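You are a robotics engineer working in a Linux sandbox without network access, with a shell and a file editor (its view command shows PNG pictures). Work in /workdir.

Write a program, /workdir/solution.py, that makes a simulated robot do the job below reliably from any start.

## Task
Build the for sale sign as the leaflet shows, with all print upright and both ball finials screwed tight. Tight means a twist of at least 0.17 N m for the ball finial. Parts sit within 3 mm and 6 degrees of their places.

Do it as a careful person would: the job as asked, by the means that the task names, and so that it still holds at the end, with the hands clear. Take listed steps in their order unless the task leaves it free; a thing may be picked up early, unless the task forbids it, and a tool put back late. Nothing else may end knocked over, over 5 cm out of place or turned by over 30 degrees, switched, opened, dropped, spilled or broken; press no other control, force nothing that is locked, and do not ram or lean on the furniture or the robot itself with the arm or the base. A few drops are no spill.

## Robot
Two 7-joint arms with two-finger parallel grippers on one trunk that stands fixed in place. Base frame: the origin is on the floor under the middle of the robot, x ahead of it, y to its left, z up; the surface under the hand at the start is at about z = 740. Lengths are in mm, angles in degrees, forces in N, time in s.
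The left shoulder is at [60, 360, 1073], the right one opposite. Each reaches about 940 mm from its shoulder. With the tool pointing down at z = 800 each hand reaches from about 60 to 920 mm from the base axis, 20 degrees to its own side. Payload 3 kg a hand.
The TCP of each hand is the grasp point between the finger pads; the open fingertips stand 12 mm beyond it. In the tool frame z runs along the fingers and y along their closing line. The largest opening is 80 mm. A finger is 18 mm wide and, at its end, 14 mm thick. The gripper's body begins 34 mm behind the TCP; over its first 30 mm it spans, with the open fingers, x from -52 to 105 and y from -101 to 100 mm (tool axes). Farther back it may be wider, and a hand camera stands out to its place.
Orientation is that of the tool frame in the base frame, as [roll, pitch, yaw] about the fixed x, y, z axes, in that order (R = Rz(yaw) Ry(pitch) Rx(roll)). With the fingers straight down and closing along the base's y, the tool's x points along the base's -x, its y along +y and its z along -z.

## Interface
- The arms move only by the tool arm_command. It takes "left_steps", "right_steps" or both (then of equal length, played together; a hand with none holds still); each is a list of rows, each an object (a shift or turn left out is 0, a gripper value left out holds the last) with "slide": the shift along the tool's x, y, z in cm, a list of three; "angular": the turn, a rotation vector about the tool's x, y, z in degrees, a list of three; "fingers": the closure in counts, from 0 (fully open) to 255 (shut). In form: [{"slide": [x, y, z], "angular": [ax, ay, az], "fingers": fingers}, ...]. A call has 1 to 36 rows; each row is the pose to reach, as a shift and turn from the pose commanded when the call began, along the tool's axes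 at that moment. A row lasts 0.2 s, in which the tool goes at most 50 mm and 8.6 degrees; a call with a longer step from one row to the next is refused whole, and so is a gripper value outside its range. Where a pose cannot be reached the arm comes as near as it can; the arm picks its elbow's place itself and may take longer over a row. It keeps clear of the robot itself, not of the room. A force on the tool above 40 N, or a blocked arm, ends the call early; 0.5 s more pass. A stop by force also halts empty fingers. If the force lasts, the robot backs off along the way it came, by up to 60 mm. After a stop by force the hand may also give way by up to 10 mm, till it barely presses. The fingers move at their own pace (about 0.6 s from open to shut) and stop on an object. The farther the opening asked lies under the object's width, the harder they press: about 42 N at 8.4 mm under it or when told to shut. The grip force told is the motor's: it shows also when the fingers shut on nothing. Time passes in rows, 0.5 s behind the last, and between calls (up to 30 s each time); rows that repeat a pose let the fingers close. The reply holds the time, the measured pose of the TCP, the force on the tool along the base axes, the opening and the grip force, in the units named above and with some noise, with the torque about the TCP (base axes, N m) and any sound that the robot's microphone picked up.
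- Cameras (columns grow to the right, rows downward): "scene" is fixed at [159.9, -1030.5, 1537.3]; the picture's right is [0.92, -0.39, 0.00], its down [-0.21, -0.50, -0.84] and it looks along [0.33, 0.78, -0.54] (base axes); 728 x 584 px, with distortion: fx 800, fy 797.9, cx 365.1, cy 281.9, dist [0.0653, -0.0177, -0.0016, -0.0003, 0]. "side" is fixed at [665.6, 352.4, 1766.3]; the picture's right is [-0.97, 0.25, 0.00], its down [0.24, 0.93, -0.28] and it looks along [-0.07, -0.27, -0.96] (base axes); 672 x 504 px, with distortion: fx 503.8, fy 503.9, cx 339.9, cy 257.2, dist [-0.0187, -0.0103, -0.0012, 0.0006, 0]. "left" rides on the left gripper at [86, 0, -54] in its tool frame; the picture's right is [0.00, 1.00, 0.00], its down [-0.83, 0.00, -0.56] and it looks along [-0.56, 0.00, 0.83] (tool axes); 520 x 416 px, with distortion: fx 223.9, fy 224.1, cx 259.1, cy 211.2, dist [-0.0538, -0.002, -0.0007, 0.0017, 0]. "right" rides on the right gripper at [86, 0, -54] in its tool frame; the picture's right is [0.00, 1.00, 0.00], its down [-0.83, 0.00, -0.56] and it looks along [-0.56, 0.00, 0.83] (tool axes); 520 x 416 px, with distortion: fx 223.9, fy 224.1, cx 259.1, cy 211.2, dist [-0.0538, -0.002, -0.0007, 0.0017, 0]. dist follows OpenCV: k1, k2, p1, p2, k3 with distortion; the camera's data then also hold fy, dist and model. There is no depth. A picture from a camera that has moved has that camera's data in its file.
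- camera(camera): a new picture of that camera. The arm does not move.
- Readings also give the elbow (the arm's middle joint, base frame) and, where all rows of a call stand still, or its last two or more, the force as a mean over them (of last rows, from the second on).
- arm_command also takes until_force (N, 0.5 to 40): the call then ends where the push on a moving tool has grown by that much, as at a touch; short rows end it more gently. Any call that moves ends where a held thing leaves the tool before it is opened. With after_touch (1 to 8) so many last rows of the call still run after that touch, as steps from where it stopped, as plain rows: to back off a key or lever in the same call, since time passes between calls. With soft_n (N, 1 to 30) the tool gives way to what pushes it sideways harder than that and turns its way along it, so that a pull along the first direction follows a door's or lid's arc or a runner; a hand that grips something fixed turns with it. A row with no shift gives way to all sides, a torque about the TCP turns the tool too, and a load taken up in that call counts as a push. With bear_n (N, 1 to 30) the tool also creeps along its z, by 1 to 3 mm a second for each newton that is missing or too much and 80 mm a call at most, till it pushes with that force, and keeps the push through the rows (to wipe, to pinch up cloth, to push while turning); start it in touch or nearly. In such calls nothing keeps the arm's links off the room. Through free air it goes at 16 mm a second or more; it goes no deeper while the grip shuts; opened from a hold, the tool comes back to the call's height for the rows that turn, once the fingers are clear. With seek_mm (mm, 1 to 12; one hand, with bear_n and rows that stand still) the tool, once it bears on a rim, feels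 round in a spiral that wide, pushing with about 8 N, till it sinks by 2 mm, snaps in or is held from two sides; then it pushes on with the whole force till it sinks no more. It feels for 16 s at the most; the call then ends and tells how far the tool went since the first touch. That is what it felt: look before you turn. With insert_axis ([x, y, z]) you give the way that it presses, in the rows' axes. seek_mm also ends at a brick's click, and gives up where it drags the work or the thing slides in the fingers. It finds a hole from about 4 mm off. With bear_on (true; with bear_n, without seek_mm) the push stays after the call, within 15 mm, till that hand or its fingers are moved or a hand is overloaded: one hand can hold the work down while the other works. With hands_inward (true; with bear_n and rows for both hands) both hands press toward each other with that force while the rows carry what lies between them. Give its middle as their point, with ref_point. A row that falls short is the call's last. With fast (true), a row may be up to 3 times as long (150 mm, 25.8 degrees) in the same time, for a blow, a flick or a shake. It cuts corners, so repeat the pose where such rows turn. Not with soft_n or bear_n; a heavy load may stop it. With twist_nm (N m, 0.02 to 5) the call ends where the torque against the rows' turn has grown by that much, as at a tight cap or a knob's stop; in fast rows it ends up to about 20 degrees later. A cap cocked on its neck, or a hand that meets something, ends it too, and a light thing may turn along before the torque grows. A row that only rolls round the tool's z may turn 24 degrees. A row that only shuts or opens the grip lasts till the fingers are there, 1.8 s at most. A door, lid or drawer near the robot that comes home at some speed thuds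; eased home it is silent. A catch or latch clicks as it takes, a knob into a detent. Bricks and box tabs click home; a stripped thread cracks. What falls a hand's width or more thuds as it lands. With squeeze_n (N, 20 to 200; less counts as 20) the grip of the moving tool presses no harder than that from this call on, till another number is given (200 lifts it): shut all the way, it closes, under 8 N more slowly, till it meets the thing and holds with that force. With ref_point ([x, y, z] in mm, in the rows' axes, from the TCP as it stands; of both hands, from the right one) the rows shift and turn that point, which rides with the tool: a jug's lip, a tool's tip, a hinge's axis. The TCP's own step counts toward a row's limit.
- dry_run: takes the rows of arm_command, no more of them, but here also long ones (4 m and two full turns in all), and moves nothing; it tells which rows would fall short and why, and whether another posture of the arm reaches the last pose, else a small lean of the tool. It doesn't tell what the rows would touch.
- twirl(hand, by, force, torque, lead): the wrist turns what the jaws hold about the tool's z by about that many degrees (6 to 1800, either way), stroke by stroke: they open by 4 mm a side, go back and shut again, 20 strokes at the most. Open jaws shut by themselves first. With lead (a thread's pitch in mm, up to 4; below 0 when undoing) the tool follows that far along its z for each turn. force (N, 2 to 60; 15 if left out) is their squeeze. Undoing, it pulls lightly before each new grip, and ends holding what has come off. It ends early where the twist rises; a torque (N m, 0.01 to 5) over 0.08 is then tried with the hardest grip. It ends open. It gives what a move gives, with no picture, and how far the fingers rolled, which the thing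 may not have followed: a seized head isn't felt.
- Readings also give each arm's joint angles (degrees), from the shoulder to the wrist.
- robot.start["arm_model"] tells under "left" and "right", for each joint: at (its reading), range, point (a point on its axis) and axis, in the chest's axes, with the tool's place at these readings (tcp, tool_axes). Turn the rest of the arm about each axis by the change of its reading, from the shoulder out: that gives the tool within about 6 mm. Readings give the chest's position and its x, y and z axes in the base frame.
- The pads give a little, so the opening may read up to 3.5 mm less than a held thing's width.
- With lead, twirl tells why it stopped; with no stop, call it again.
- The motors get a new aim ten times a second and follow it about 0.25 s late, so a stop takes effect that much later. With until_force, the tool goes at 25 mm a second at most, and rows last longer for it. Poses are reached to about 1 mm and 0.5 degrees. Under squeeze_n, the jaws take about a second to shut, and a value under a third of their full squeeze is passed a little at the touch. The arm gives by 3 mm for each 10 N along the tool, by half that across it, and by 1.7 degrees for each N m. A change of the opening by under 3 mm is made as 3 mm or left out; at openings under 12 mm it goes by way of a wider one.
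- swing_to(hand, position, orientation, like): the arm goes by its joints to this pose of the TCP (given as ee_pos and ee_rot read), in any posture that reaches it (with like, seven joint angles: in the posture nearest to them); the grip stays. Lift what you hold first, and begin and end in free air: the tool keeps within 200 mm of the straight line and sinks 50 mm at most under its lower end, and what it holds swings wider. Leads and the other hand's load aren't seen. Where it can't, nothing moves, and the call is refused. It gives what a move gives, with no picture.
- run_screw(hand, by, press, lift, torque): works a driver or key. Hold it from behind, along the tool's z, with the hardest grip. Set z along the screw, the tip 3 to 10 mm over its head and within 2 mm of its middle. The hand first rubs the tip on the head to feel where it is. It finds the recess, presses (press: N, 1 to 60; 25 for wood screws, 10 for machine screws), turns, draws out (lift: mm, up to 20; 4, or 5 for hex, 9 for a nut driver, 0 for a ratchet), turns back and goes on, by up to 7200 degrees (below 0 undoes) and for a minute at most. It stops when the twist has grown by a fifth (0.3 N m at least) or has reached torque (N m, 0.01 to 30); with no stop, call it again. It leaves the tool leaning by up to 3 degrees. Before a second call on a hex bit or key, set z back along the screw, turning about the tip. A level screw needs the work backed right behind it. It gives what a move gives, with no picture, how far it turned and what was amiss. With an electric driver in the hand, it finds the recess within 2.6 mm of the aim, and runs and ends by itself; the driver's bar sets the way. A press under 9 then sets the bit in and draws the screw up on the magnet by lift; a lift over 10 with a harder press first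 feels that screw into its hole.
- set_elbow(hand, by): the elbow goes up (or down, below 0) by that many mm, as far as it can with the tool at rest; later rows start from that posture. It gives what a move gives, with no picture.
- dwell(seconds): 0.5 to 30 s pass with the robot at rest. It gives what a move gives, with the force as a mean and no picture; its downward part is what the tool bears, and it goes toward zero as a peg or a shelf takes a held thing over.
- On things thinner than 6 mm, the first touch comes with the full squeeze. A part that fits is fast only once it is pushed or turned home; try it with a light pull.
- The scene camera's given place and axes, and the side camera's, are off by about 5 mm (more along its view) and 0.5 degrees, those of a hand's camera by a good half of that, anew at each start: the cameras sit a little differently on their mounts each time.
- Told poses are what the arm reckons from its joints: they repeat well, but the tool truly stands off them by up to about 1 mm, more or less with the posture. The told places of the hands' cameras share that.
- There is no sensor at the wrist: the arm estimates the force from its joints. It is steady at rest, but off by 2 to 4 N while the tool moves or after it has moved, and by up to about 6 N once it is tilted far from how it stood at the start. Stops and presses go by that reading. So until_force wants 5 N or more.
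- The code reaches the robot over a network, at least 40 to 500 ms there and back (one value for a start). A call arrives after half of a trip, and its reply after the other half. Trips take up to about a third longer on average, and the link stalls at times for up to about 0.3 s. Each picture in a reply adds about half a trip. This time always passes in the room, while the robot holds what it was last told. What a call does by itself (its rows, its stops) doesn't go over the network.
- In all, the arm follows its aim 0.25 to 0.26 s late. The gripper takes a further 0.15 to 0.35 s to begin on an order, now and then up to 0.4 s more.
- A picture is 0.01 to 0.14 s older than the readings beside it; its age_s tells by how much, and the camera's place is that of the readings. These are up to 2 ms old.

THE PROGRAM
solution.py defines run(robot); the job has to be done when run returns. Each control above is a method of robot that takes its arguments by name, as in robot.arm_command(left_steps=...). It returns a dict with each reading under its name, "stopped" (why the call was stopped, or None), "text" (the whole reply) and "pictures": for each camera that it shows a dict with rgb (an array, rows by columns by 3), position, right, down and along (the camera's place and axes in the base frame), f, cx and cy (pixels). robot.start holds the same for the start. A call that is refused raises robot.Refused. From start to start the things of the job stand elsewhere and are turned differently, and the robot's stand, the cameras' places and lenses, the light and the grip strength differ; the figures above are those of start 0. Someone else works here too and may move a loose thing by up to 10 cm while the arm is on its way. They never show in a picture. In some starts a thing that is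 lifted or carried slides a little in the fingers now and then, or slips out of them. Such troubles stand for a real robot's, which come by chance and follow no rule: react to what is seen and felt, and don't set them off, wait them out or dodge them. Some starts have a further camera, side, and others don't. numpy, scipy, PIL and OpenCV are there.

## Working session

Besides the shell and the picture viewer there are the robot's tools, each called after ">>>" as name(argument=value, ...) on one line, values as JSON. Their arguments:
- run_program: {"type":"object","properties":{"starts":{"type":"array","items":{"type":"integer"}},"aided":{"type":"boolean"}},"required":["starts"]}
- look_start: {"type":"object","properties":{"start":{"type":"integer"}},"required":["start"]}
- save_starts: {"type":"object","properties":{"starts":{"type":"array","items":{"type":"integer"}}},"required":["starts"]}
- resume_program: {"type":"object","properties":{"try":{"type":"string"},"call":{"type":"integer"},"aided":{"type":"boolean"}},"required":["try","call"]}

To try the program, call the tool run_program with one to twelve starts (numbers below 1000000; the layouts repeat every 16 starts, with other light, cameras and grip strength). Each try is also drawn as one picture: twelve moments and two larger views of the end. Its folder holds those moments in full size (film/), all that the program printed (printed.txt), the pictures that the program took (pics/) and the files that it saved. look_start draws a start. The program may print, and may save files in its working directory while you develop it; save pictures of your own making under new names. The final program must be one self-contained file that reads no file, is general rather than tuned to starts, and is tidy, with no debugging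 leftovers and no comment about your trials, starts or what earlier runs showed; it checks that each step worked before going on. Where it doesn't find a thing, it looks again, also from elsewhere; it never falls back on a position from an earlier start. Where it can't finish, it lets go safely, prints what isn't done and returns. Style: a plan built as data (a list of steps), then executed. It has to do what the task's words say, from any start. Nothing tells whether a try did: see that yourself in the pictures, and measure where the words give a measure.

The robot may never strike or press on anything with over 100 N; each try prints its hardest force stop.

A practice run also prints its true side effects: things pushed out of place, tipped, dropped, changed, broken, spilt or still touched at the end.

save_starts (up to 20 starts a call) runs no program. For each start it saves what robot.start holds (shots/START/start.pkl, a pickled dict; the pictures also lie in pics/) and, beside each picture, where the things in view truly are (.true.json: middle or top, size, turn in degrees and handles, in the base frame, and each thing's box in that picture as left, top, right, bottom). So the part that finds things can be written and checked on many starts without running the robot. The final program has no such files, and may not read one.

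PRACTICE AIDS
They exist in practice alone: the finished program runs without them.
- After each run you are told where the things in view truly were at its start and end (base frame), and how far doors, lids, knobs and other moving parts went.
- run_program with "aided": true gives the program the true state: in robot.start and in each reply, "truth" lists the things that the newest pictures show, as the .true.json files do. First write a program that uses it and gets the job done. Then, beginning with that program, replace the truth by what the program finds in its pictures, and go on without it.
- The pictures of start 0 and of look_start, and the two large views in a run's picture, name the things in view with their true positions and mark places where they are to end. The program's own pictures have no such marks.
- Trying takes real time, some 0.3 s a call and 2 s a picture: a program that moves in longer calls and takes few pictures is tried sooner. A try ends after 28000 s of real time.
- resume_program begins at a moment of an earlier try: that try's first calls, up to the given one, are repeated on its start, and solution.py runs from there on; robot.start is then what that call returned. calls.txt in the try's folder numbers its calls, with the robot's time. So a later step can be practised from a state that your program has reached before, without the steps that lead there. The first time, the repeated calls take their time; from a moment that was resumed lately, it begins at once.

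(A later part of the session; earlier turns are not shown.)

```bash
cd /workdir; cat src/f_scene.py
```

```text
# ---------------------------------------------------------------- what is where

GOOD = 0.5
FREE_PLAY = (4, 4, 4, 5, 5, 5)


def misfit(kind, at, seat):
    """How far a part's middle is from where it is when seated, and by what angle it is turned."""
    return min((apart(at @ kind.centre, seat @ spin @ kind.centre) for spin in kind.turns), key=lambda off: off[1])


def rolled(kind, at):
    """The same pose; a lying round part is counted as rolled so that its y is level."""
    lying = kind.round and abs(at[2, 2]) < 0.7
    return at @ pose(rot=turn("z", lying * np.degrees(np.arctan2(at[2, 1], at[2, 0]))))


def levelled(kind, at):
    """A pose, turned so that the face of the part that looks most nearly up is level."""
    rot = rolled(kind, at)[:3, :3]
    k = abs(rot[2]).argmax()
    up = rot[:, k] * np.sign(rot[2, k])
    return pose(at[:3, 3], spun(unit(np.cross(up, UP)) * np.degrees(np.arccos(min(up[2], 1)))) @ rot)


def squared(kind, grip):
    """A grip as flat pads make it: they close along an axis of the part, and it sits midway between them."""
    k = abs(grip[:3, 1]).argmax()
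    swing = np.cross(grip[:3, 1], np.eye(3)[k]) * np.sign(grip[k, 1])
    return pose(np.where(np.arange(3) == k, kind.centre[:3, 3], grip[:3, 3]), spun(np.degrees(swing)) @ grip[:3, :3])


def preferred(expected, rival):
    """The expected match, unless its rival fits clearly better."""
    better = rival.support > 1.1 * expected.support + 0.03 and rival.score() > 0.85 * expected.score()
    return rival if better else expected


class Scene:
    """What is known about the things on the table."""

    def __init__(self, mounts):
        self.things = [Thing(name, fitted=True) for name in ("base", "rod", "rod")]
        self.things += [Thing(name) for name in ["rack", "stand", "leaflet"] + [s.part for s in PLAN if isinstance(s, Fit)]]
        for thing in self.named(*KEPT):
            thing.holder = self.named(KEPT[thing.name][0])[0]
        self.base, self.mounts = self.things[0], mounts
        self.backdrops = {}     # for each colour of the parts, where else it shows

    def named(self, *names):
        return [thing for name in names for thing in self.things if thing.name == name]

    def known(self, *but):
        return [thing for thing in self.things if thing.pose is not None and thing not in but]

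    def boxes(self, *but):
        return np.concatenate([NO_BOXES] + [thing.boxes() for thing in self.known(*but)])

    def body(self, thing, at=None):
        return Body(thing.kind, thing.pose if at is None else at, self.boxes(thing))

    def match(self, thing, views, play, at=None, pivot=None):
        return Match([self.body(thing, at)], views, play, pivot)

    def parts(self):
        """The known parts, but for those that are built in for good."""
        return [thing for thing in self.known() if any(thing.name == step.part for step in PLAN)
                and not (thing.steps and self.covered(thing))]

    def group(self, holder):
        """The base, the rack or the stand, and all that it holds."""
        return [holder] + [thing for thing in self.known(holder) if thing.holder is holder or thing.fitted and holder.fitted]

    # ---- at the start

    def find(self, thing, views):
        """Looks for a thing that rests on the table in its usual way, and for all that it holds."""
        contents = [other for other in self.things if other.holder is thing]
        rot = {"finial": turn("y", 90), "leaflet": turn("x", LEAFLET_LEAN)}.get(thing.name, np.eye(3))
        for match in search(thing.kind, thing.kind.resting(rot), views, self.boxes()):
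            if match.score() > SEEN and clearance((match.pose @ thing.kind.boxes[:1])[None], self.boxes())[0] > -5:
                thing.pose = match.pose
                if sum(self.find_kept(one, views) - SEEN for one in contents) >= 0:
                    return
                for one in thing, *contents:
                    one.pose = None

    def find_kept(self, thing, views):
        """Puts a thing in that free place of its holder at which it is seen best; returns how well."""
        holder, foot = thing.holder, KEPT[thing.name][1]
        taken = [other.pose[:2, 3] for other in self.group(holder)[1:]]
        places = [holder.pose @ pose((x, y, foot)) for x, y in PLACES[holder.name]]
        places = [at for at in places if all(np.linalg.norm(at[:2, 3] - other) > 20 for other in taken)]
        scores = [self.match(thing, views, (2, 2, 0, 0, 0, 0), at).slide(axes=(0, 1)).score() for at in places]
        thing.pose = places[np.argmax(scores)]
        return max(scores)

    def survey(self, views, *names):
        """Looks for those of the named things that have not been found yet; returns what is still missing."""
        for thing in self.named(*names):
            if thing.pose is None:
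                self.find(thing, views)
        return [thing.name for thing in self.named(*names) if thing.pose is None]

    def calibrate(self, views):
        """Fits the base and the cameras' mounts to the views together; tells whether they all agree."""
        for side in {view.side for view in views}:
            self.mounts[side] = moved(self.mounts[side], mount_error([view for view in views if view.side == side]))
        match = self.match(self.base, views, (20, 20, 0, 0, 0, 20)).snap(self.mounts)
        self.base.pose = match.pose
        for rod, x in zip(self.named("rod"), RODS):
            rod.pose = match.pose @ pose((x, 40, 16))
        return match.agreement > 0.85

    def note_backdrops(self, views):
        self.backdrops = {colour: backdrop(views, colour, self.boxes()) for colour in {KINDS[step.part].colour for step in PLAN}}

    # ---- later on

    def follow(self, holder, views):
        """Finds the base, the rack or the stand again, with all that it holds; tells whether that worked."""
        group, last, matches = self.group(holder), holder.pose, []
        elsewhere = search(holder.kind, holder.kind.resting(np.eye(3)), views, self.boxes(*group))
        for guess in [last] + [match.pose @ spin for match in elsewhere for spin in holder.kind.turns]:
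            shift_along(self.things, holder, guess)
            matches.append(Match([self.body(thing) for thing in group], views, (12, 12, 0, 0, 0, 6)).slide().slide(0.25).snap())
        best = max(matches, key=lambda match: match.score() + 0.1 * (match is matches[0]))
        log('   follow',holder.name,[round(float(m.score()),2) for m in matches],round(best.agreement,2),(best.pose-last)[:2,3],round(wrapped(yaw_of(best.pose)-yaw_of(last))))  #DEV
        found = best.score() > SEEN and best.agreement > 0.6
        shift_along(self.things, holder, best.pose if found else last)
        return found

    def shows(self, thing, views):
        """Whether the views show a thing where it is known to be."""
        return self.match(thing, views, (3, 3, 0, 0, 0, 2)).slide().score() > SEEN

    def covered(self, part):
        """Whether a fitted part is screwed on, is guided all the way, or lies under a later one."""
        later = [thing.boxes() for thing in self.known(part) if thing.steps and PLAN.index(thing.steps[0]) > PLAN.index(part.steps[0])]
        beneath = clearance(moved(part.boxes(), 6 * UP)[None], np.concatenate([NO_BOXES, *later]))[0] < -1
        return len(part.steps) > 1 or part.steps[0].depth > part.kind.size[2] or beneath

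    def seats(self, part):
        """The steps that are still to be done with such a part, each with its seat."""
        return [(step, self.base.pose @ pose(step.seat)) for step in pending(self.things)
                if isinstance(step, Fit) and step.part == part.name]

    def anchor(self, view, focus):
        """Corrects a view's camera so that it agrees with the sign, most of all near some boxes; tells whether it does."""
        view.fix = np.eye(4)
        match = Match([self.body(thing) for thing in self.group(self.base)], [view], (2.5, 2.5, 2.5, 0.3, 0.3, 0.3),
                      pose(focus[0, :3, 3], view.camera()[:3, :3]), focus).slide(1.5, (0, 1)).snap()
        shift = carry(match.motion, focus[0, :3, 3]) - focus[0, :3, 3]
        log('   anchor',view.side,shift,'s',round(match.score(),2),round(match.agreement,2),round(match.support,2))  #DEV
        if np.linalg.norm(shift) > 5 or match.score() < 2 * SEEN:
            return False
        view.fix = inv(match.motion)
        return True

    def align(self, views, focus):
        """Makes views agree with the sign, which is taken to stand where the last has it; tells whether any shows it."""
        if self.anchor(views[-1], focus):
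            motion, spot = inv(views[-1].fix), focus[0, :3, 3]
            twist = np.r_[(carry(motion, spot) - spot)[:2], 0, 0, 0, yaw_of(motion)]
            shift_along(self.things, self.base, twisted(twist, pose(spot)) @ self.base.pose)
        return any([self.anchor(view, focus) for view in views])

    def sighted(self, part, views, tool):
        """How a hand that comes for a part has to shift sideways and turn; None if the part is not as it was known."""
        pivot = flat(*part.middle(), np.degrees(np.arctan2(-tool[0, 1], tool[1, 1])))
        twist = 0 if part.kind.round and abs(part.pose[2, 2]) > 0.9 else min(6, 200 / part.kind.size.max())
        near = self.match(part, views, (0, 3, 0, 0, 0, twist), pivot=pivot).slide(1.3, (1, 5)).snap()
        here = self.match(part, views[-1:], (1, 1, 0, 0, 0, 0), near.pose).snap().score()
        others = [pivot @ flat(0, 0, 0, 180) @ inv(pivot) @ part.pose] * (part.name == "finial")
        others += [moved(part.pose, shift * part.pose[:3, 0]) for shift in np.arange(-3, 4) * 28 if abs(shift) < 0.6 * part.kind.size[0]]
        rivals = [self.match(part, views[-1:], (14, 14, 0, 0, 0, 2 * twist), at, pivot).slide().snap() for at in others]
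        bar = max(rival.score() * (0.87 if apart(rival.pose, near.pose)[0] > 8 else 0.7) for rival in rivals)
        log('   sighted',(inv(pivot)@near.motion@pivot)[:2,3],round(yaw_of(near.motion),1),'s',round(near.score(),2),round(here,2),'bar',round(bar,2))  #DEV
        return near.motion if here > max(2 * SEEN, bar) else None

    def in_hand(self, part, views, tool, width):
        """The best match for a held part, which may have slid or turned between the fingers."""
        def fitted(angle, span):
            at = twisted(np.array([0, 0, 0, 0, angle, 0]), tool) @ guess
            match = self.match(part, views, (slip, 1.5, slip, wobble, slip, wobble), at, tool)
            return match.slide(1, (1,)).slide(span, (0, 2, 4)).slide(0.7, (1,)).slide(0.25, (0, 2, 4)).snap()
        guess = tool @ inv(squared(part.kind, inv(part.pose) @ tool)) if width < 10 else part.pose
        facing = [view for view in views if abs(unit(view.eye() - part.middle()) @ tool[:3, 1]) > 0.2]
        edge_on = width < 10 and not self.match(part, facing, FREE_PLAY).outlines()
        slip, wobble = 0.1 if edge_on else 5, 2 if width > 30 else 0.5
        near, far = fitted(0, 0.3), fitted(0, 2)
        if not edge_on and (max(near.support, far.support) < GOOD or far.support > near.support + 0.1 or part.name == "finial"):
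            turned = [fitted(angle, 2) for angle in (-12, 12, -25, 25, -40, 40, -55, 55, -70, 70)]
            far = max([far] + turned, key=lambda match: match.support * match.score())
        return preferred(near, far)

    def closely(self, part, views, at):
        """The best match for a part near a pose, free to shift and turn in every way."""
        match = self.match(part, views, FREE_PLAY, at, at @ part.kind.centre)
        return match.slide(2, (0, 2, 4)).slide(1, (1, 3, 5)).slide(0.5, (0, 1, 2)).snap()

    def seated(self, part, views, seat):
        """Whether the views show a part in a seat."""
        near = self.match(part, views, np.full(6, 0.6), seat, seat @ part.kind.centre).snap()
        match = preferred(near, self.closely(part, views, seat))
        off, angle = misfit(part.kind, match.pose, seat)
        angle = np.degrees(np.arccos(match.pose[2, 2].clip(-1, 1))) if part.kind.round else angle
        log('   seated',part.name,(inv(seat@part.kind.centre)@match.pose@part.kind.centre)[:3,3],round(angle,1),'s',round(match.score(),2),round(match.agreement,2),'near',round(near.support,2),round(match.support,2))  #DEV
        return match.score() > SEEN and off < 2.4 and angle < 5

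    def clues(self, part, views):
        return [Clues(view, part.kind, self.known(part), self.backdrops[part.kind.colour]) for view in views]

    def traces(self, part, views, last):
        """Rough poses at which a lost part may be, the likeliest first."""
        clues = self.clues(part, views)
        found = [swarm(clues, part.kind, (last @ part.kind.centre)[:3, 3], [last])]
        found += [swarm(clues, part.kind, spot) for spot in likely_spots(clues, part.kind, np.r_[[TABLE_TOP], self.boxes(part)])]
        found.sort(key=lambda trace: -trace[1] / (1 + apart(trace[0], last)[0] / 800))
        log('   traces',part.name,[((at@part.kind.centre)[:3,3],round(float(share),2)) for at,share in found])  #DEV
        middles = np.array([(at @ part.kind.centre)[:3, 3] for at, _ in found])
        return [at for k, (at, share) in enumerate(found)
                if share > 0.08 and (np.linalg.norm(middles[:k] - middles[k], axis=1) > 15).all()]

    def merit(self, part, match):
        """How credible a match for a loose part is, by the pictures and by what bears the part."""
        kind, at = part.kind, match.pose
        borne = clearance((at @ kind.boxes)[None], np.r_[[TABLE_TOP], self.boxes(part)])[0] < 2.5
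        plain = apart(rolled(kind, at), levelled(kind, at))[1] < 3
        tip = Match([Body(kind.tip, at, self.boxes(part))], match.views, np.zeros(6)).score() if kind.tip else 0
        return (match.score() * match.agreement + tip / 2) * (0.7 + 0.2 * borne + 0.1 * (borne and plain))

    def identify(self, part, views, rough, last):
        """The pose of a part as close views show it; or None. Unless its print tells otherwise, it is the way up that it last was."""
        kind, blinds = part.kind, self.boxes(part)
        better, share = swarm(self.clues(part, views), kind, (rough @ kind.centre)[:3, 3], [rough])
        spins = [spin for spin in BOX_TURNS if abs(abs(spin) @ kind.size - kind.size).max() < 11]
        shapes = {tuple(abs(spin) @ kind.size) + (spin[2, 2] * kind.round,): spin for spin in spins}
        guesses = [at @ kind.centre @ pose(rot=spin) @ inv(kind.centre) for at in (better, rough) for spin in shapes.values()]
        matches = [self.closely(part, views, at) for at in guesses]
        for at in guesses:
            rest = kind.resting(levelled(kind, at)[:3, :3], *(at @ kind.centre)[:2, 3])
            matches.append(self.match(part, views, (10, 10, 0, 0, 0, 10), rest).slide().slide(0.3).snap())
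        match = max(matches, key=lambda match: self.merit(part, match))
        log('   identify',part.name,round(float(share),2),[(round(m.score(),2),round(self.merit(part,m),2)) for m in matches])  #DEV
        if share < 0.1 or match.score() < CLEARLY_SEEN:
            return None
        spins = [np.eye(3)] + [spin for spin in spins if abs(abs(spin) @ kind.size - kind.size).max() < 5 and kind.ink]
        ways = [match.pose @ kind.centre @ pose(rot=spin) @ inv(kind.centre) for spin in spins]
        log('   print',[round(float(print_agreement(kind,at,views,blinds))*1000) for at in ways])  #DEV
        found = max(ways, key=lambda at: print_agreement(kind, at, views, blinds) + 0.01 * (at[:3, 2] @ last[:3, 2] > 0.85))
        return self.settled(part, views, found)

    def settled(self, part, views, at):
        """A measured pose, made exact if the part rests plainly on the table or on top of the base or a holder."""
        kind, level = part.kind, levelled(part.kind, at)
        for height in (0, 20, 24, 28):
            rest = kind.resting(level[:3, :3], *(at @ kind.centre)[:2, 3], TABLE + height)
            off = abs(carry(rest @ kind.boxes[0], CORNERS) - carry(rolled(kind, at) @ kind.boxes[0], CORNERS))[:, 2].max()
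            if off < (3.5 if height == 0 else 1.9):
                return self.match(part, views, (2, 2, 0, 0, 0, 3), rest).snap().pose
        return rolled(kind, at)
```

```bash
cd /workdir; cat src/f_finding.py
```

```text
# ---------------------------------------------------------------- fitting shapes to pictures

MOUNT_PLAY = np.array([0.1, 0.1, 0.1, 0.35, 0.35, 0.35])    # by how much a camera may sit off its mount, as seen from the TCP


def twisted(twist, pivot):
    """The motion of a shift and a turn (six numbers) about a pivot pose."""
    return pivot @ pose(twist[:3], spun(twist[3:])) @ inv(pivot)


# Body: a kind of thing at a pose, with the boxes that may hide it.
Body = namedtuple("Body", "kind pose blinds")


class Outline:
    """Points along the contour of a thing and the rims of its holes, as far as one view shows them."""

    def __init__(self, view, kind, at, blinds, focus=None):
        self.view, self.kind = view, kind
        local_eye = carry(inv(at), view.eye())
        self.scale = min(view.focal[0] / np.linalg.norm(local_eye - kind.centre[:3, 3]), 2.5)       # pixels a mm
        loops = []
        for solid in kind.solids:
            rays = solid - local_eye
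            axes = np.linalg.svd(np.clip(0, rays.min(0), rays.max(0))[None] + 1e-3 * rays.mean(0))[2]
            loops.append(solid[cv2.convexHull(np.float32(rays @ axes[1:].T / (rays @ axes[:1].T)), returnPoints=False)[:, 0]])
        loops += [mark for mark in kind.marks if unit(local_eye - mark.mean(0))[2] > 0.35]
        starts, ends = np.vstack(loops), np.vstack([np.roll(loop, -1, 0) for loop in loops])
        loop = np.repeat(np.arange(len(loops)), [len(loop) for loop in loops])
        length = np.linalg.norm(view.project(carry(at, ends)) - view.project(carry(at, starts)), axis=1)
        number = np.clip(length / 2.5, 1, 80).astype(int)
        edge = np.repeat(np.arange(len(number)), number)
        along = (np.concatenate([np.arange(n) for n in number]) + 0.5) / number[edge]
        own = starts[edge] + along[:, None] * (ends - starts)[edge]
        points, loop = carry(at, own), loop[edge]
        pixels = view.project(points)
        normals = unit(view.project(carry(at, own + 0.5 * unit(ends - starts)[edge])) - pixels)[:, ::-1] * (1, -1)
        inward = view.project(carry(at, own + 0.02 * (np.array([one.mean(0) for one in loops])[loop] - own))) - pixels
        normals *= -np.sign((normals * inward).sum(1))[:, None]
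        blinds = np.concatenate([blinds, view.blinds])
        keep = view.frames(pixels) & ~hidden(view.eye(), points, blinds) & (distances(points, blinds).min(-1, initial=9) > 1)
        for index in range(len(kind.solids)):
            hull = pixels[loop == index].astype(np.float32)
            for i in np.nonzero(keep & (loop != index) & (loop < len(kind.solids)))[0]:
                keep[i] = cv2.pointPolygonTest(hull, tuple(pixels[i]), True) < -1
        self.points, self.pixels, self.normals, self.edge = (values[keep] for values in (points, pixels, normals, edge))
        self.contour = loop[keep] < len(kind.solids)
        self.weight = np.minimum(length / number / 2.5, 1)[self.edge]
        if focus is not None:
            self.weight *= 0.1 + 0.9 / (1 + (distances(self.points, focus).min(-1) / 40) ** 2)

    def across(self, image, offsets):
        return self.view.sample(image, self.pixels[:, None] + offsets[:, None] * self.normals[:, None])

    def contrast(self, offsets):
        """How much more the picture is of the thing's colour within an edge so far out than beyond it."""
        tint, light = self.view.colour(self.kind.colour), self.view.light
        within = np.maximum(self.across(tint, offsets - 1.2), 0.8 * self.across(tint, offsets - 1.2 - 1.3 * self.scale))
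        beyond = self.across(tint, offsets + 2.6)
        rim = (3 * (self.across(light, offsets + 1.5) - self.across(light, offsets - 1.5))).clip(-1, 1)
        step = within - beyond + within * beyond * abs(rim) / 2
        return np.where(self.contour[:, None], np.maximum(step, 0.7 * abs(rim)) if self.kind.shiny else step, rim)

    def edges(self, reach):
        """How far out the picture's edges lie, and how clear they are."""
        offsets = np.arange(-reach - 0.5, reach + 0.6, 0.5)
        slope = np.linalg.norm(self.across(self.view.rgb, offsets + 0.5) - self.across(self.view.rgb, offsets - 0.5), axis=2)
        near = (abs(np.subtract.outer(*[np.arange(len(slope))] * 2)) < 3) & np.equal.outer(self.edge, self.edge)
        slope, gate = (near @ values / near.sum(1, keepdims=True) for values in (slope, 0.25 + self.contrast(offsets).clip(0)))
        peak = (slope[:, 1:-1] >= slope[:, :-2]) & (slope[:, 1:-1] > slope[:, 2:])
        merit = peak * (slope ** 0.5 * gate * np.exp(-(offsets / reach) ** 2))[:, 1:-1]
        rows, best = np.arange(len(slope)), merit.argmax(1) + 1
        before, top, after = (slope[rows, best + i] for i in (-1, 0, 1))
        found = offsets[best] + (0.25 * (after - before) / np.maximum(2 * top - before - after, 1e-6)).clip(-0.3, 0.3)
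        return found, peak.any(1) * self.weight * np.minimum(top / 20, 1) * np.minimum(gate[rows, best], 1)

    def shifts(self, motions):
        """How far out the points move in the picture with each of some small motions."""
        return np.array([((self.view.project(carry(motion, self.points)) - self.pixels) * self.normals).sum(1)
                         for motion in motions]).T


class Match:
    """The pose of one body, or of several as a whole, fitted to pictures.

    play: by how much it may be off along and about the axes of a pivot (level and through its middle, if not given).
    focus: boxes near which its edges count the most.
    """

    def __init__(self, bodies, views, play, pivot=None, focus=None):
        self.bodies, self.views, self.focus = bodies, views, focus
        self.pose, self.motion = bodies[0].pose, np.eye(4)
        self.agreement = self.support = 0.0     # how much of the edges found, and of the whole outline, fits closely
        self.pivot = pose((self.pose @ bodies[0].kind.centre)[:3, 3]) if pivot is None else pivot
        self.play, self.amounts = np.diag(play).astype(float), np.zeros(6)

    def outlines(self):
        outlines = (Outline(view, kind, self.motion @ at, blinds, self.focus)
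                    for view in self.views for kind, at, blinds in self.bodies)
        return [outline for outline in outlines if outline.weight.sum() > 3]

    def shifts(self, outline):
        return 50 * outline.shifts([twisted(twist / 50, self.pivot) for twist in self.play])

    def move(self, amounts):
        motion = twisted(amounts @ self.play, self.pivot)
        self.pose, self.motion, self.amounts = motion @ self.pose, motion @ self.motion, self.amounts + amounts
        self.pivot = moved(self.pivot, carry(motion, self.pivot[:3, 3]) - self.pivot[:3, 3])

    def slide(self, span=1.0, axes=(0, 1, 5)):
        """Tries poses all over the play of some axes and takes the one at which the colours agree best."""
        outlines, offsets = self.outlines(), np.arange(-24, 24.1, 0.5)
        grid = np.linspace(-span, span, 13 if len(axes) > 2 else 25)
        trials = np.array(list(itertools.product(*(grid if k in axes else [0] for k in range(6)))), np.float32)
        score = -0.5 * np.linalg.norm(trials + self.amounts, axis=1)
        for outline in outlines:
            index = (trials @ np.float32(2 * self.shifts(outline).T) + 48.5).astype(int).clip(0, 96)
            score += outline.contrast(offsets)[np.arange(index.shape[1]), index] @ outline.weight
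        self.move(trials[score.argmax()])
        return self

    def alone(self, outline):
        """How far out the edges lie if the thing is fitted to this one view by itself, and how surely."""
        own = Match([self.bodies[0]._replace(pose=self.pose)], [outline.view], (16, 16, 0, 0, 0, 4)).slide().slide(0.3).snap()
        return outline.shifts([own.motion])[:, 0], outline.weight * max(own.score(), 0) * own.agreement ** 4

    def snap(self, mounts=None):
        """Draws the outline onto the edges in the pictures. Given the cameras' mounts, it fits these along."""
        done = np.r_[self.amounts, np.zeros(13)]
        columns = {"right": slice(6, 12), "left": slice(12, 18)} if mounts else {}
        for reach in (10.0, 4.0, 3.0, 2.0, 2.0, 2.0) if mounts else (3.0, 2.0, 2.0):
            rows, offsets, weights = [np.zeros((0, 19))], [[]], [[]]
            outlines = self.outlines()
            for outline in outlines:
                row = np.zeros((len(outline.points), 19))
                row[:, :6], row[:, -1] = self.shifts(outline), 0.15 * outline.contour
                if mounts:
                    nudges = [twisted(-twist / 10, outline.view.tool) for twist in np.diag(MOUNT_PLAY)]
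                    row[:, columns[outline.view.side]] = 10 * outline.shifts(nudges)
                offset, weight = self.alone(outline) if reach > 4 else outline.edges(reach)
                rows, offsets, weights = rows + [row], offsets + [offset], weights + [weight]
            rows, offsets, weights = (np.concatenate(values) for values in (rows, offsets, weights))
            step = np.zeros(19)
            for scale in max(reach / 2, 1) * np.array([1.5, 1.0, 0.6, 0.4, 0.4]):
                trust = weights / (1 + ((offsets - rows @ step) / scale) ** 2)
                step = np.linalg.solve(rows.T @ (trust[:, None] * rows) + np.eye(19), rows.T @ (trust * offsets) - done)
            done[:18] += step[:18]
            self.move(step[:6])
            for side, column in columns.items():
                mounts[side] = twisted(step[column] * MOUNT_PLAY, np.eye(4)) @ mounts[side]
        fitting = weights @ (abs(offsets - rows @ step) < 0.8)
        self.agreement = fitting / max(weights.sum(), 1)
        self.support = fitting / (sum(outline.weight.sum() for outline in outlines) + 3)
        return self

    def score(self):
        """How well the pictures show the thing at this pose: about 0 if it is not there, up to 1."""
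        outlines = self.outlines()
        total = sum(outline.contrast(np.zeros(1))[:, 0] @ outline.weight for outline in outlines)
        return total / (sum(outline.weight.sum() for outline in outlines) + 3)


# ---------------------------------------------------------------- searching the table

CELL = 3.0
WORK_AREA = np.array([(325.0, -640.0), (1080.0, 530.0)])
SEEN = 0.15             # the least score at which a thing counts as seen where it is expected
CLEARLY_SEEN = 0.36     # and elsewhere


def floor_plan(views, colour, height, known, area=WORK_AREA):
    """How much each cell of a level plane is of a colour, in the mean of the views. Known things are left out."""
    x, y = np.meshgrid(*(np.arange(low, high, CELL) for low, high in area.T), indexing="ij")
    cells = np.dstack([x, y, np.full(x.shape, height)])
    total, weight = np.zeros(x.shape), np.full(x.shape, 0.2)
    for view in views:
        pixels = view.project(cells)
        clear = view.sample(view.free & (1 - cv2.dilate(view.cover(known), np.ones((3, 3)))), pixels, cv2.INTER_NEAREST)
        clear = clear * np.minimum(400 / np.linalg.norm(cells - view.eye(), axis=-1), 1.3) ** 3
        total += clear * view.sample(view.colour(colour), pixels)
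        weight += clear
    return cells, np.float32(total / weight)


def search(kind, rest, views, known):
    """The likeliest poses of a thing that rests so, anywhere and turned any way: matches, the best first."""
    low, high = bounds(rest @ kind.boxes[0])
    height = min(carry(rest, np.vstack(kind.solids))[:, 2].mean() + 0.15 * (high - low)[2], high[2])
    height = low[2] if kind is KINDS["leaflet"] else height
    cells, plan = floor_plan(views, kind.colour, height, known)
    half = (high - low)[:2] / 2
    span = np.arange(-int(np.hypot(*half) / CELL) - 6, int(np.hypot(*half) / CELL) + 7) * CELL
    yaws, responses = np.arange(0, 180, 7.5 if half.max() > 30 else 22.5), []
    for yaw in yaws:
        beyond = abs(np.dstack(np.meshgrid(span, span, indexing="ij")) @ turn("z", yaw)[:2, :2]) - half
        within = beyond.max(-1) < 1
        flanks = [(abs(beyond[..., k] - 11) < 5) & (beyond[..., 1 - k] < 5) for k in (0, 1)]
        template = within / within.sum() - sum(flank / flank.sum() for flank in flanks) / 2
        responses.append(cv2.filter2D(plan ** 1.5, -1, template, borderType=cv2.BORDER_REPLICATE))
    best, found = np.max(responses, 0), []
    for _ in range(4):
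        i, j = np.unravel_index(best.argmax(), best.shape)
        if best[i, j] < 0.1:
            break
        best[np.linalg.norm(cells - cells[i, j], axis=-1) < max(25, 0.7 * half.max())] = 0
        yaw = yaws[np.argmax([response[i, j] for response in responses])]
        for flip in (0,) if len(kind.turns) > 1 and rest[2, 2] > 0.9 else (0, 180):
            at = flat(*cells[i, j, :2], 0, yaw + flip) @ moved(rest, -(low + high) / 2 * (1, 1, 0))
            leeway = max(12, half.max() / 5)
            match = Match([Body(kind, at, known)], views, (leeway, leeway, 0, 0, 0, np.clip(900 / half.max(), 8, 25)))
            found.append(match.slide().slide(0.7).slide(0.25).snap())
    return sorted(found, key=lambda match: -match.score())


def clutter_in(views, known):
    """Boxes round the other things that lie on the table, band by band."""
    cells, plan = floor_plan(views, "foreign", TABLE + 25, known)
    solid = ndimage.binary_opening(plan > 0.8, iterations=3)
    boxes = []
    for first in range(0, len(solid), 20):
        band = solid[first:first + 20]
        labels, count = ndimage.label(ndimage.binary_closing(np.pad(band.any(0), 9), iterations=8)[9:-9])
        for label in range(1, count + 1):
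            x, y, _ = cells[first:first + 20][band & (labels == label)].T
            boxes.append(box((x.min() - 4, x.max() + 4), (y.min() - 4, y.max() + 4), (TABLE, TABLE + 45)))
    return np.array(boxes).reshape(-1, 4, 4)


# ---------------------------------------------------------------- finding a part that may lie any way

WIDE_AREA = np.array([(270.0, -700.0), (1080.0, 640.0)])
HUNTING_GROUND = np.stack(np.meshgrid(*(np.arange(low, high, 6) for low, high in WIDE_AREA.T),
                                      TABLE + np.array([3, 12, 26, 45, 75, 120, 175]), indexing="ij"), -1)
BOX_TURNS = Rotation.create_group("O").as_matrix().round()


def backdrop(views, colour, known):
    """The cells of the table's plane at which a colour shows that belongs to none of the known things."""
    seen = ndimage.binary_opening(floor_plan(views, colour, TABLE, known, WIDE_AREA)[1] > 0.2, iterations=2)
    return np.float32(ndimage.binary_dilation(seen, iterations=5))


class Clues:
    """What one view says for and against a lost part's being at some points. Its colour's `backdrop` says nothing."""

    def __init__(self, view, kind, known, backdrop):
        def enlarged(values):
            return cv2.resize(np.float32(values), view.free.shape[::-1], interpolation=cv2.INTER_NEAREST)
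        self.view, rays = view, view.rays(3)
        owners = [thing for thing in known for _ in thing.kind.boxes]
        depths = crossings(view.eye(), rays, np.concatenate([TABLE_TOP[None]] + [thing.boxes() for thing in known]))
        depth, nearest = depths.min(-1).clip(0, 9999), depths.argmin(-1)
        cells = np.float32(((view.eye() + rays * depth[..., None])[..., :2] - WIDE_AREA[0]) / CELL)
        explained = enlarged((nearest == 0) * cv2.remap(backdrop, cells[..., 1], cells[..., 0], cv2.INTER_NEAREST, borderValue=1))
        vivid = kind.colour not in ("white", "grey", "navy")
        for index, thing in enumerate(owners, 1):
            plain = thing.name in ("base", "rack", "stand") or vivid and thing.name in ("post", "rail", "panel")
            cover = cv2.dilate(enlarged(nearest == index), np.ones((5, 5)))
            explained = np.maximum(explained, cover * (view.colour(thing.kind.colour) if plain else 1))
        gap = 15 if kind.colour in PRINTED else 5
        tint = cv2.morphologyEx(cv2.blur(view.colour(kind.colour), (2, 2)), cv2.MORPH_CLOSE, np.ones((gap, gap)))
        self.gain = np.float32((tint * (1 - explained) - (1 - tint)) * view.free)
        self.depth = enlarged(depth) * view.free

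    def at(self, points):
        """How much speaks for each point, from -1 to 1, and whether it is in sight."""
        pixels, far = self.view.project(points), np.linalg.norm(points - self.view.eye(), axis=-1)
        shown = far < self.view.sample(self.depth, pixels, cv2.INTER_NEAREST) + 4
        return shown * self.view.sample(self.gain, pixels), shown

    def weight(self, points):
        return np.minimum(350 / np.linalg.norm(points - self.view.eye(), axis=-1), 1.6) ** 2


def likely_spots(clues, kind, supports, count=4):
    """The points at which most speaks for a lost part, on the table or on some supporting boxes."""
    total, weight = 0.0, 0.3
    for clue in clues:
        (gain, shown), counts = clue.at(HUNTING_GROUND), clue.weight(HUNTING_GROUND)
        total, weight = total + counts * gain.clip(-0.4), weight + counts * shown
    spread = np.clip(np.sort(kind.size)[1] / 14, 1, 3)
    heat = ndimage.gaussian_filter((total / weight).clip(0) ** 2, (spread, spread, 0))
    warm = heat > 0.003
    heat[warm] *= distances(HUNTING_GROUND[warm], supports).min(-1) < kind.size.max() / 2
    for _ in range(count):
        spot = HUNTING_GROUND.reshape(-1, 3)[heat.argmax()]
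        if heat.max() > 0.003:
            yield spot
        heat[np.linalg.norm((HUNTING_GROUND - spot)[..., :2], axis=-1) < 25 + kind.size.max() / 2] = 0


@functools.lru_cache(None)
def skin(kind):
    """Points all over a kind's box, from its middle, and the patches that they stand for as vectors along the normal."""
    points, patches = [], []
    for k, sense in itertools.product(range(3), (-1, 1)):
        cuts = np.clip(kind.size // 7, 1, 10).astype(int)
        lines = [[sense / 2] if i == k else (np.arange(cuts[i]) + 0.5) / cuts[i] - 0.5 for i in range(3)]
        face = np.array(list(itertools.product(*lines))) * kind.size
        points.append(face * (0.8, 0.8, 1) if kind.round else face)
        patches.append(np.tile(sense * np.eye(3)[k] * np.prod(kind.size) / kind.size[k] / len(face), (len(face), 1)))
    return np.vstack(points), np.vstack(patches)


def swarm(clues, kind, spot, guesses=()):
    """The pose near a spot at which a part covers most of its colour, found by trial and refinement; and how well."""
    chance, (points, patches) = np.random.default_rng(0), skin(kind)
    clues = sorted(clues, key=lambda clue: -clue.weight(spot) * clue.at(spot + 10 * CORNERS)[1].sum())[:7]

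    def merits(rots, places):
        merit, most = 0.0, 1e-3
        for clue in clues:
            sights = unit(clue.view.eye() - places)
            area = np.maximum(np.einsum("nij,ni->nj", rots, sights) @ patches.T, 0)
            if kind.shiny:
                mirrored = 2 * area * (rots[:, 2] @ patches.T) / (patches ** 2).sum(1) - sights[:, 2:]
                area *= np.where(mirrored > 0, 1, 0.1)
            n, k = np.nonzero(area)
            gain = clue.at(np.einsum("nij,nj->ni", rots[n], points[k]) + places[n])[0]
            merit += clue.weight(spot) * np.bincount(n, area[n, k] * gain, len(rots))
            most += clue.weight(spot) * area.sum(1)
        return merit, merit / most
    rests = turn("z", chance.uniform(0, 360, 1600)) @ BOX_TURNS[chance.integers(24, size=1600)]
    rots = np.concatenate([rests, Rotation.random(1200, random_state=0).as_matrix()])
    places = spot + chance.normal(0, 4 + kind.size.max() / 10, (len(rots), 3)) * (1, 1, 0.4)
    for guess in guesses:
        rots, places = np.r_[rots, [guess[:3, :3]] * 5], np.r_[places, [(guess @ kind.centre)[:3, 3]] * 5]
    for stride in 0.78 ** np.arange(14):
        places = spot + (places - spot).clip(-15 - kind.size.max() / 2, 15 + kind.size.max() / 2)
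        places[:, 2] = np.maximum(places[:, 2], TABLE + abs(rots[:, 2]) @ kind.size / 2 - 1)
        merit, share = merits(rots, places)
        best = np.argsort(-merit)[:int(10 + 70 * stride)]
        found = pose(places[best[0]], rots[best[0]]) @ inv(kind.centre), share[best[0]]
        parents = np.resize(best, 600)
        noise = stride * chance.uniform(0.2, 1, (600, 1)) * chance.normal(size=(600, 6)) * (np.arange(600) >= len(best))[:, None]
        places = places[parents] + 14 * noise[:, :3]
        rots = rots[parents] @ spun(noise[:, 3:] * np.minimum(1500 / (kind.size.sum() - kind.size), 40))
    return found


def print_agreement(kind, at, views, blinds):
    """How well the bands of ink on a part show where they should, if it has this pose."""
    total = 0.0
    for face, sense, view in itertools.product({ink.face for ink in kind.ink}, (1, -1), views):
        k = "xyz".index(face)
        across, along = {"x": (1, 2), "y": (0, 2), "z": (0, 1)}[face]
        low, high = bounds(kind.boxes[0])
        lines = [[high[i] if sense > 0 else low[i]] if i == k else np.arange(low[i] + 1.5, high[i] - 1.4) for i in range(3)]
        own = np.stack(np.meshgrid(*lines), -1).reshape(-1, 3)
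        points = carry(at, own)
        sight = view.eye() - points.mean(0)
        facing = sense * unit(sight) @ at[:3, k]
        shown = view.sees(view.project(points)) & ~hidden(view.eye(), points + 2 * sense * at[:3, k], blinds)
        if facing > 0.3 and shown.mean() > 0.3 and (face, sense) != ("z", -1):
            shade = sum(ink.shade * (abs(own[:, across]) < ink.length / 2) * (own[:, along] > ink.low) * (own[:, along] < ink.high)
                        for ink in kind.ink if ink.face == face)
            shade = 0.6 * (shade[shown] - shade[shown].mean())
            seen = view.sample(view.light, view.project(points[shown]))
            total += facing * (250 / np.linalg.norm(sight)) ** 2 * shade @ (seen - shade / 2) / len(own)
    return total
```

```bash
cd /workdir; cat src/c_parts.py; grep -n "def presses" -A28 src/d_planner.py
```

```text
# ---------------------------------------------------------------- boxes
# A box is a pose whose three axes are scaled to its half sizes.

CORNERS = np.array(list(itertools.product((-1.0, 1.0), repeat=3)))


def box(x, y, z):
    low, high = np.array([x, y, z], float).T
    return pose((low + high) / 2, np.diag((high - low) / 2))


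def block(size, x=0.0, y=0.0):
    return pose((x, y, size[2] / 2), np.diag(size) / 2)


def bounds(boxes):
    half = abs(boxes[..., :3, :3]).sum(-1)
    return boxes[..., :3, 3] - half, boxes[..., :3, 3] + half


def clearance(groups, obstacles, enough=10.0):
    """The least gap between each group of boxes and the obstacles, counted up to enough."""
    movers = groups.reshape(-1, 4, 4)
    (low, high), (floor, ceiling) = bounds(movers), bounds(obstacles)
    near = np.ones((len(movers), len(obstacles)), bool)
    for k in range(3):
        near &= (low[:, None, k] < ceiling[:, k] + enough) & (high[:, None, k] > floor[:, k] - enough)
    pairs, least = np.argwhere(near), np.full(len(groups), enough)
    for i, j in (pairs[first:first + 4000].T for first in range(0, len(pairs), 4000)):
        a, b = movers[i, :3], obstacles[j, :3]
        edges_a, edges_b = a[..., :3].swapaxes(1, 2), b[..., :3].swapaxes(1, 2)
        crossed = np.cross(edges_a[:, :, None], edges_b[:, None] + 1e-4).reshape(-1, 9, 3)
        axes = unit(np.concatenate([edges_a, edges_b, crossed], 1))
        spans = abs(axes @ np.concatenate([a[..., :3], b[..., :3], b[..., 3:] - a[..., 3:]], 2))
        np.minimum.at(least, i // groups.shape[1], (spans[..., 6] - spans[..., :6].sum(-1)).max(1))
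    return least


def crossings(eye, ways, boxes):
    """After how much of each way a ray from the eye is in each of the boxes; inf if it misses it."""
    into = inv(boxes)
    start = np.einsum("bij,...j->...bi", into[:, :3, :3], eye) + into[:, :3, 3]
    way = np.einsum("bij,...j->...bi", into[:, :3, :3], ways) + 1e-9
    one, other = (-1 - start) / way, (1 - start) / way
    enters = np.minimum(one, other).max(-1).clip(0)
    return np.where(enters < np.maximum(one, other).min(-1), enters, np.inf)


def hidden(eye, points, boxes):
    """Which points lie in or behind any of the boxes."""
    return (crossings(eye, points - eye, boxes) < 1).any(-1)


def distances(points, boxes):
    """From each point to each box."""
    half = np.linalg.norm(boxes[:, :3, :3], axis=1)
    local = np.einsum("...ki,kij->...kj", points[..., None, :] - boxes[:, :3, 3], boxes[:, :3, :3] / half[:, None])
    return np.linalg.norm(np.maximum(abs(local) - half, 0), axis=-1)


NO_BOXES = np.zeros((0, 4, 4))
TABLE_TOP = box((200, 1400), (-1500, 1500), (TABLE - 300, TABLE))

# The gripper's body, its camera and the last link in the tool frame, with a margin.
HAND = np.array([
    box((-23, 23), (-104, 104), (-56, -32)),
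    box((-33, 33), (-107, 107), (-126, -56)),
    box((-54, -20), (-20, 20), (-87, -42)),
    pose((93.5, 0, -65), turn("y", -34)) @ box((-15, 15), (-15, 15), (-15, 15)),
    pose((56, 0, -83), turn("y", -20)) @ box((-32, 32), (-7, 7), (-7, 7)),
    box((-26, 26), (-94, 94), (-155, -126)),
    box((-47, 47), (-26, 26), (-185, -107)),
    box((-36, 36), (-47, 47), (-185, -107)),
])
LENS = np.array([86.0, 0.0, -54.0])
FINGER = np.array([box((-9, 9), (0, 14), (-5, 12)), box((-10, 10), (0, 21), (-13, -5)), box((-11, 11), (0, 27), (-34, -13))])

# The wrist and the forearm of the right arm as balls: x, y, z and radius.
WRIST_BALLS = np.array([(0, -20, 0, 52), (0, 20, 0, 52), (-44, 0, -5, 56), (-88, 0, 15, 50), (-88, 0, -45, 52)], float)
FOREARM_BALLS = np.array([(0, 55, 0, 54), (0, 85, 0, 50), (0, 78, -45, 46), (0, 72, -90, 42), (0, 68, -135, 42),
                          (0, 45, -180, 52), (0, 15, -220, 62), (0, 0, -270, 62), (0, 0, -330, 62)], float)


def hand_boxes(opening):
    """The hand with its fingers at one opening or at each of an array of openings."""
    shift = np.multiply.outer(opening, (0, 0.5, 0))
    finger = pose(shift)[..., None, :, :] @ FINGER
    body = np.broadcast_to(HAND, np.shape(opening) + HAND.shape)
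    return np.concatenate([finger, flat(0, 0, 0, 180) @ finger, body], -3)


def link_balls(chain, joints):
    """The forearm and the wrist in each of an array of postures: the balls' middles and their radii."""
    _, fore, wrist, _ = chain.frames(joints)
    middles = [(balls[:, :3] * (1, chain.sign[0], 1)) @ link[:, :3, :3].swapaxes(1, 2) + link[:, None, :3, 3]
               for link, balls in ((fore, FOREARM_BALLS), (wrist, WRIST_BALLS))]
    return np.concatenate(middles, 1), np.r_[FOREARM_BALLS[:, 3], WRIST_BALLS[:, 3]]


def link_boxes(chain, joints):
    """The forearm and the wrist in one posture, as a box round each ball."""
    middles, radii = link_balls(chain, joints[None])
    return pose(middles[0], 0.85 * radii[:, None, None] * np.eye(3))


def link_clearance(chain, joints, obstacles, enough=30.0):
    middles, radii = link_balls(chain, joints)
    tall = obstacles[bounds(obstacles)[1][:, 2] > (middles[..., 2] - radii).min(initial=np.inf) - enough]
    return (distances(middles, tall) - radii[:, None]).min((1, 2), initial=enough)


# ---------------------------------------------------------------- the things

def ring(diameter, z, x=0.0, y=0.0, corners=16):
    angle = (np.arange(corners) + 0.5) * 2 * np.pi / corners
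    return np.c_[x + diameter / 2 * np.cos(angle), y + diameter / 2 * np.sin(angle), np.full(corners, z)]


def frame(length, width, z, x=0.0, y=0.0):
    return np.array([(x + i * length / 2, y + j * width / 2, z) for i, j in ((-1, -1), (1, -1), (1, 1), (-1, 1))])


def ball(diameter, z):
    return np.vstack([ring(diameter * np.cos(a), z + diameter / 2 * np.sin(a)) for a in np.radians(np.arange(-80, 81, 20))])


def lathe(*rings):
    """A round solid through rings, each given by its diameter and height."""
    return np.vstack([ring(diameter, z) for diameter, z in rings])


# Ink: a band on both x faces, on both y faces or on the top (z), by which a part's way up can be told.
# It is `length` long across the face, reaches from `low` to `high` on it, and is lighter by `shade`.
Ink = namedtuple("Ink", "face length low high shade")


class Kind:
    """A kind of thing, upright with its origin in the middle of its foot.

    turns: in how many turns about its z it is the same. solids: its convex pieces as corner points.
    marks: the rims of its holes. neck: how far up it is gripped. stands: whether it stands safely on the bare table.
    shiny: whether it mirrors other colours. extra: the boxes of what juts out of it. tip: how its point below the foot looks.
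    """

    def __init__(self, size, colour, turns=2, solids=None, marks=(), ink=(), extra=(), tip=None, neck=None, stands=True,
                 shiny=False):
        self.size, self.colour, self.marks, self.ink = np.array(size, float), colour, marks, ink
        self.round = turns > 4
        self.turns = pose(rot=turn("z", np.arange(turns) * 360 / turns))
        self.boxes = np.array([block(size), *extra])
        self.solids = solids or [carry(self.boxes[0], CORNERS)]
        self.neck, self.stands, self.shiny, self.tip = neck or size[2], stands, shiny, tip
        self.centre = pose(self.boxes[0, :3, 3])

    def resting(self, rot, x=0.0, y=0.0, z=TABLE):
        """The pose in which it lies on a surface at height z, turned by rot, with its middle over x, y."""
        low, high = bounds(pose(rot=rot) @ self.boxes[0])
        return pose((x - (low[0] + high[0]) / 2, y - (low[1] + high[1]) / 2, z - low[2]), rot)


RODS = (-88, 88)
TILE_SLOTS = {"green tile": -128, "teal tile": -78, "orange tile": -28}
KINDS = {
    "base": Kind((320, 130, 24), "black", turns=1,
                 marks=[frame(42.6, 6.6, 24, x, -40) for x in TILE_SLOTS.values()]
                 + [frame(25.2, 25.2, 24, x, 40) for x in RODS]
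                 + [frame(100.4, 24.9, 24, 58, -40), ring(11.6, 24, 138, -40, 8)]),
    "rod": Kind((8, 8, 158), "grey", turns=24, solids=[lathe((8, 0), (8, 158))]),
    "rack": Kind((185, 220, 20), "wood"),
    "stand": Kind((170, 70, 28), "wood"),
    "leaflet": Kind((420, 2, 297), "white", extra=[box((-210, 210), (-145, -1), (0, 297))]),
    "post": Kind((24, 24, 133), "white", ink=[Ink("x", 5, 0, 133, -0.3)]),
    "strip": Kind((160, 4, 32), "yellow", ink=[Ink("y", 114, 15, 26, -0.3)], stands=False),
    "panel": Kind((160, 4, 92), "navy", ink=[Ink("y", 94, 18, 42, 0.5), Ink("y", 28, 48, 74, 0.5)], stands=False),
    "rail": Kind((212, 26, 14), "white", ink=[Ink("z", 101, -2.5, 2.5, -0.5)],
                 marks=[frame(101, 5, 14)] + [ring(9.2, 14, x, 0, 8) for x in RODS]),
    "finial": Kind((24, 24, 39), "gold", turns=24, solids=[lathe((24, 0), (24, 16)), ball(23, 27.5)], neck=22),
    "plate": Kind((100, 4, 38), "red", ink=[Ink("y", 86, 17, 28, 0.3)], stands=False),
    **{name: Kind((42, 6, 46), name.split()[0], ink=[Ink("y", 32, 14, 22, 0.25), Ink("y", 26, 27, 39, 0.25)], stands=False)
       for name in TILE_SLOTS},
    "holder": Kind((99, 24, 34), "grey", ink=[Ink("z", 93, -9, 9, -0.3)], marks=[frame(93, 18, 34)], shiny=True),
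    "pack": Kind((89, 15, 51), "white", ink=[Ink("y", 89, 44, 49, -0.8)]),
    "pen": Kind((11, 11, 89), "navy", turns=24, solids=[lathe((10.5, 0), (11, 19), (9, 86.5), (6, 88.5))], stands=False,
                extra=[box((-5.4, 5.4), (-5.4, 5.4), (-31, 0))],
                tip=Kind((11, 11, 31), "grey", turns=24, solids=[lathe((11, 0), (10.5, -21), (2, -31))], shiny=True)),
}

LEAFLET_LEAN = 29.0

# Where things are kept: the holder and the height of their foot in it; and the places that each holder has.
KEPT = {"post": ("stand", 10), "pen": ("stand", 37),
        **{name: ("rack", 6) for name in ("strip", "panel", "plate", *TILE_SLOTS)}}
PLACES = {"stand": [(-60, 0), (0, 0), (60, 0)],
          "rack": [(0, -30), (0, 30)] + [(x, y) for x in (-60, 0, 60) for y in (-90, 90)]}


class Thing:
    """One thing on the table. Its pose is None while it is not known where it is."""

    def __init__(self, name, at=None, fitted=False):
        self.name, self.kind, self.pose = name, KINDS[name], at
        self.holder = None          # the rack or stand that it is kept in
        self.fitted = fitted        # whether it belongs to the sign by now
        self.steps = ()             # the steps of the plan that are done with it
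        self.grips = []             # those with which it has been picked; one that keeps coming up is of no use

    def boxes(self):
        return self.pose @ self.kind.boxes

    def middle(self):
        return self.boxes()[0, :3, 3]


def shift_along(things, holder, at):
    """Gives the base, the rack or the stand a new pose, together with all that it holds."""
    motion = at @ inv(holder.pose)
    for thing in things:
        if thing.pose is not None and (thing is holder or thing.holder is holder or thing.fitted and holder.fitted):
            thing.pose = motion @ thing.pose


# ---------------------------------------------------------------- the plan

# Fit: a part goes down into its seat (in the frame of the sign's base), the last `depth` mm of the way guided.
# Where the hand cannot follow it all the way, it may slide the last `slide` mm by itself.
# With `feel`, the hand feels round for the hole; other parts would turn in the fingers if it did.
Fit = namedtuple("Fit", "part seat depth slide feel", defaults=[0, False])
# Screw: the part that the step before has set on is turned down to its seat till it is tight.
Screw = namedtuple("Screw", "part seat")

PLAN = [
    Fit("post", (88, 40, 16), 158, feel=True),
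    Fit("post", (-88, 40, 16), 158, feel=True),
    Fit("strip", (0, 40, 24), 125, slide=60),
    Fit("panel", (0, 40, 56), 93, slide=24),
    Fit("rail", (0, 40, 149), 25),
    Fit("finial", (88, 40, 170.5), 3.5, feel=True),
    Screw("finial", (88, 40, 163)),
    Fit("finial", (-88, 40, 170.5), 3.5, feel=True),
    Screw("finial", (-88, 40, 163)),
    Fit("plate", (0, 40, 155), 8),
    Fit("orange tile", (TILE_SLOTS["orange tile"], -40, 12), 12, slide=7),
    Fit("teal tile", (TILE_SLOTS["teal tile"], -40, 12), 12, slide=7),
    Fit("green tile", (TILE_SLOTS["green tile"], -40, 12), 12, slide=7),
    Fit("holder", (58, -40, 16), 8),
    Fit("pack", (58, -40, 21.5), 28.5),
    Fit("pen", (138, -40, 35), 20, feel=True),
]


def pending(things):
    """The steps of the plan that are not done yet."""
    return [step for step in PLAN if not any(step in thing.steps for thing in things)]

120:def presses(part):
121-    """Ways to bear on a lying part with the fingertips, as grips. A wide part gets the two tips apart, to steer it."""
122-    body, opening = part.boxes()[:1], 80.0 * too_wide(part.kind)
123-    offsets = np.where(part.kind.size > 30, 0.3 * part.kind.size, 5.0)
124-    shifts = np.array(list(itertools.product(*[(0, -by, by) if abs(rise) < 0.7 else (0,) for by, rise in zip(offsets, part.pose[2])])))
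125-    spots = (part.middle() + shifts @ part.pose[:3, :3].T) * (1, 1, 0) + TRANSIT * UP
126-    spots[:, 2] -= crossings(spots, -UP, body)[:, 0].clip(0, TRANSIT)
127-    yaws, leans = np.array(list(itertools.product(range(0, 360, 15), (0, -20, 20, -40, 40, 55)))).T
128-    rots = pointing(yaws + yaw_of(part.pose), leans)
129-    edges = np.einsum("nij,nj->ni", rots, np.outer(np.sign(leans), (-9, 0, 0)) + (0, 0, 12))
130-    tools = pose(spots[:, None] - edges, rots)
131-    tips = spots[:, None] + np.array([-1, 1])[:, None, None, None] * 0.6 * opening * rots[:, :, 1]
132-    s, r = np.nonzero(distances(tips, body).max((0, -1)) < 4)
133-    cost = np.linalg.norm(shifts / offsets, axis=1)[s] * 2
134-    return Grips(inv(part.pose) @ tools[s, r], np.full(len(s), opening - FINGER_ROOM), cost, r, s)
135-
136-
137-def slid(part, shift, angle=0.0):
138-    """The pose of a part that is shifted, and turned about the vertical through its middle."""
139-    return flat(*(part.middle() + shift), angle) @ pose(-part.middle()) @ part.pose
140-
141-
142-def too_wide(kind):
143-    """Whether a thing cannot be pinched at all while it lies flat."""
144-    return np.median(kind.size) > 70
145-
146-
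147-def sides_of(base):
148-    """The four sides of the base, each as a frame on the table with its x into the base, and its length."""
```

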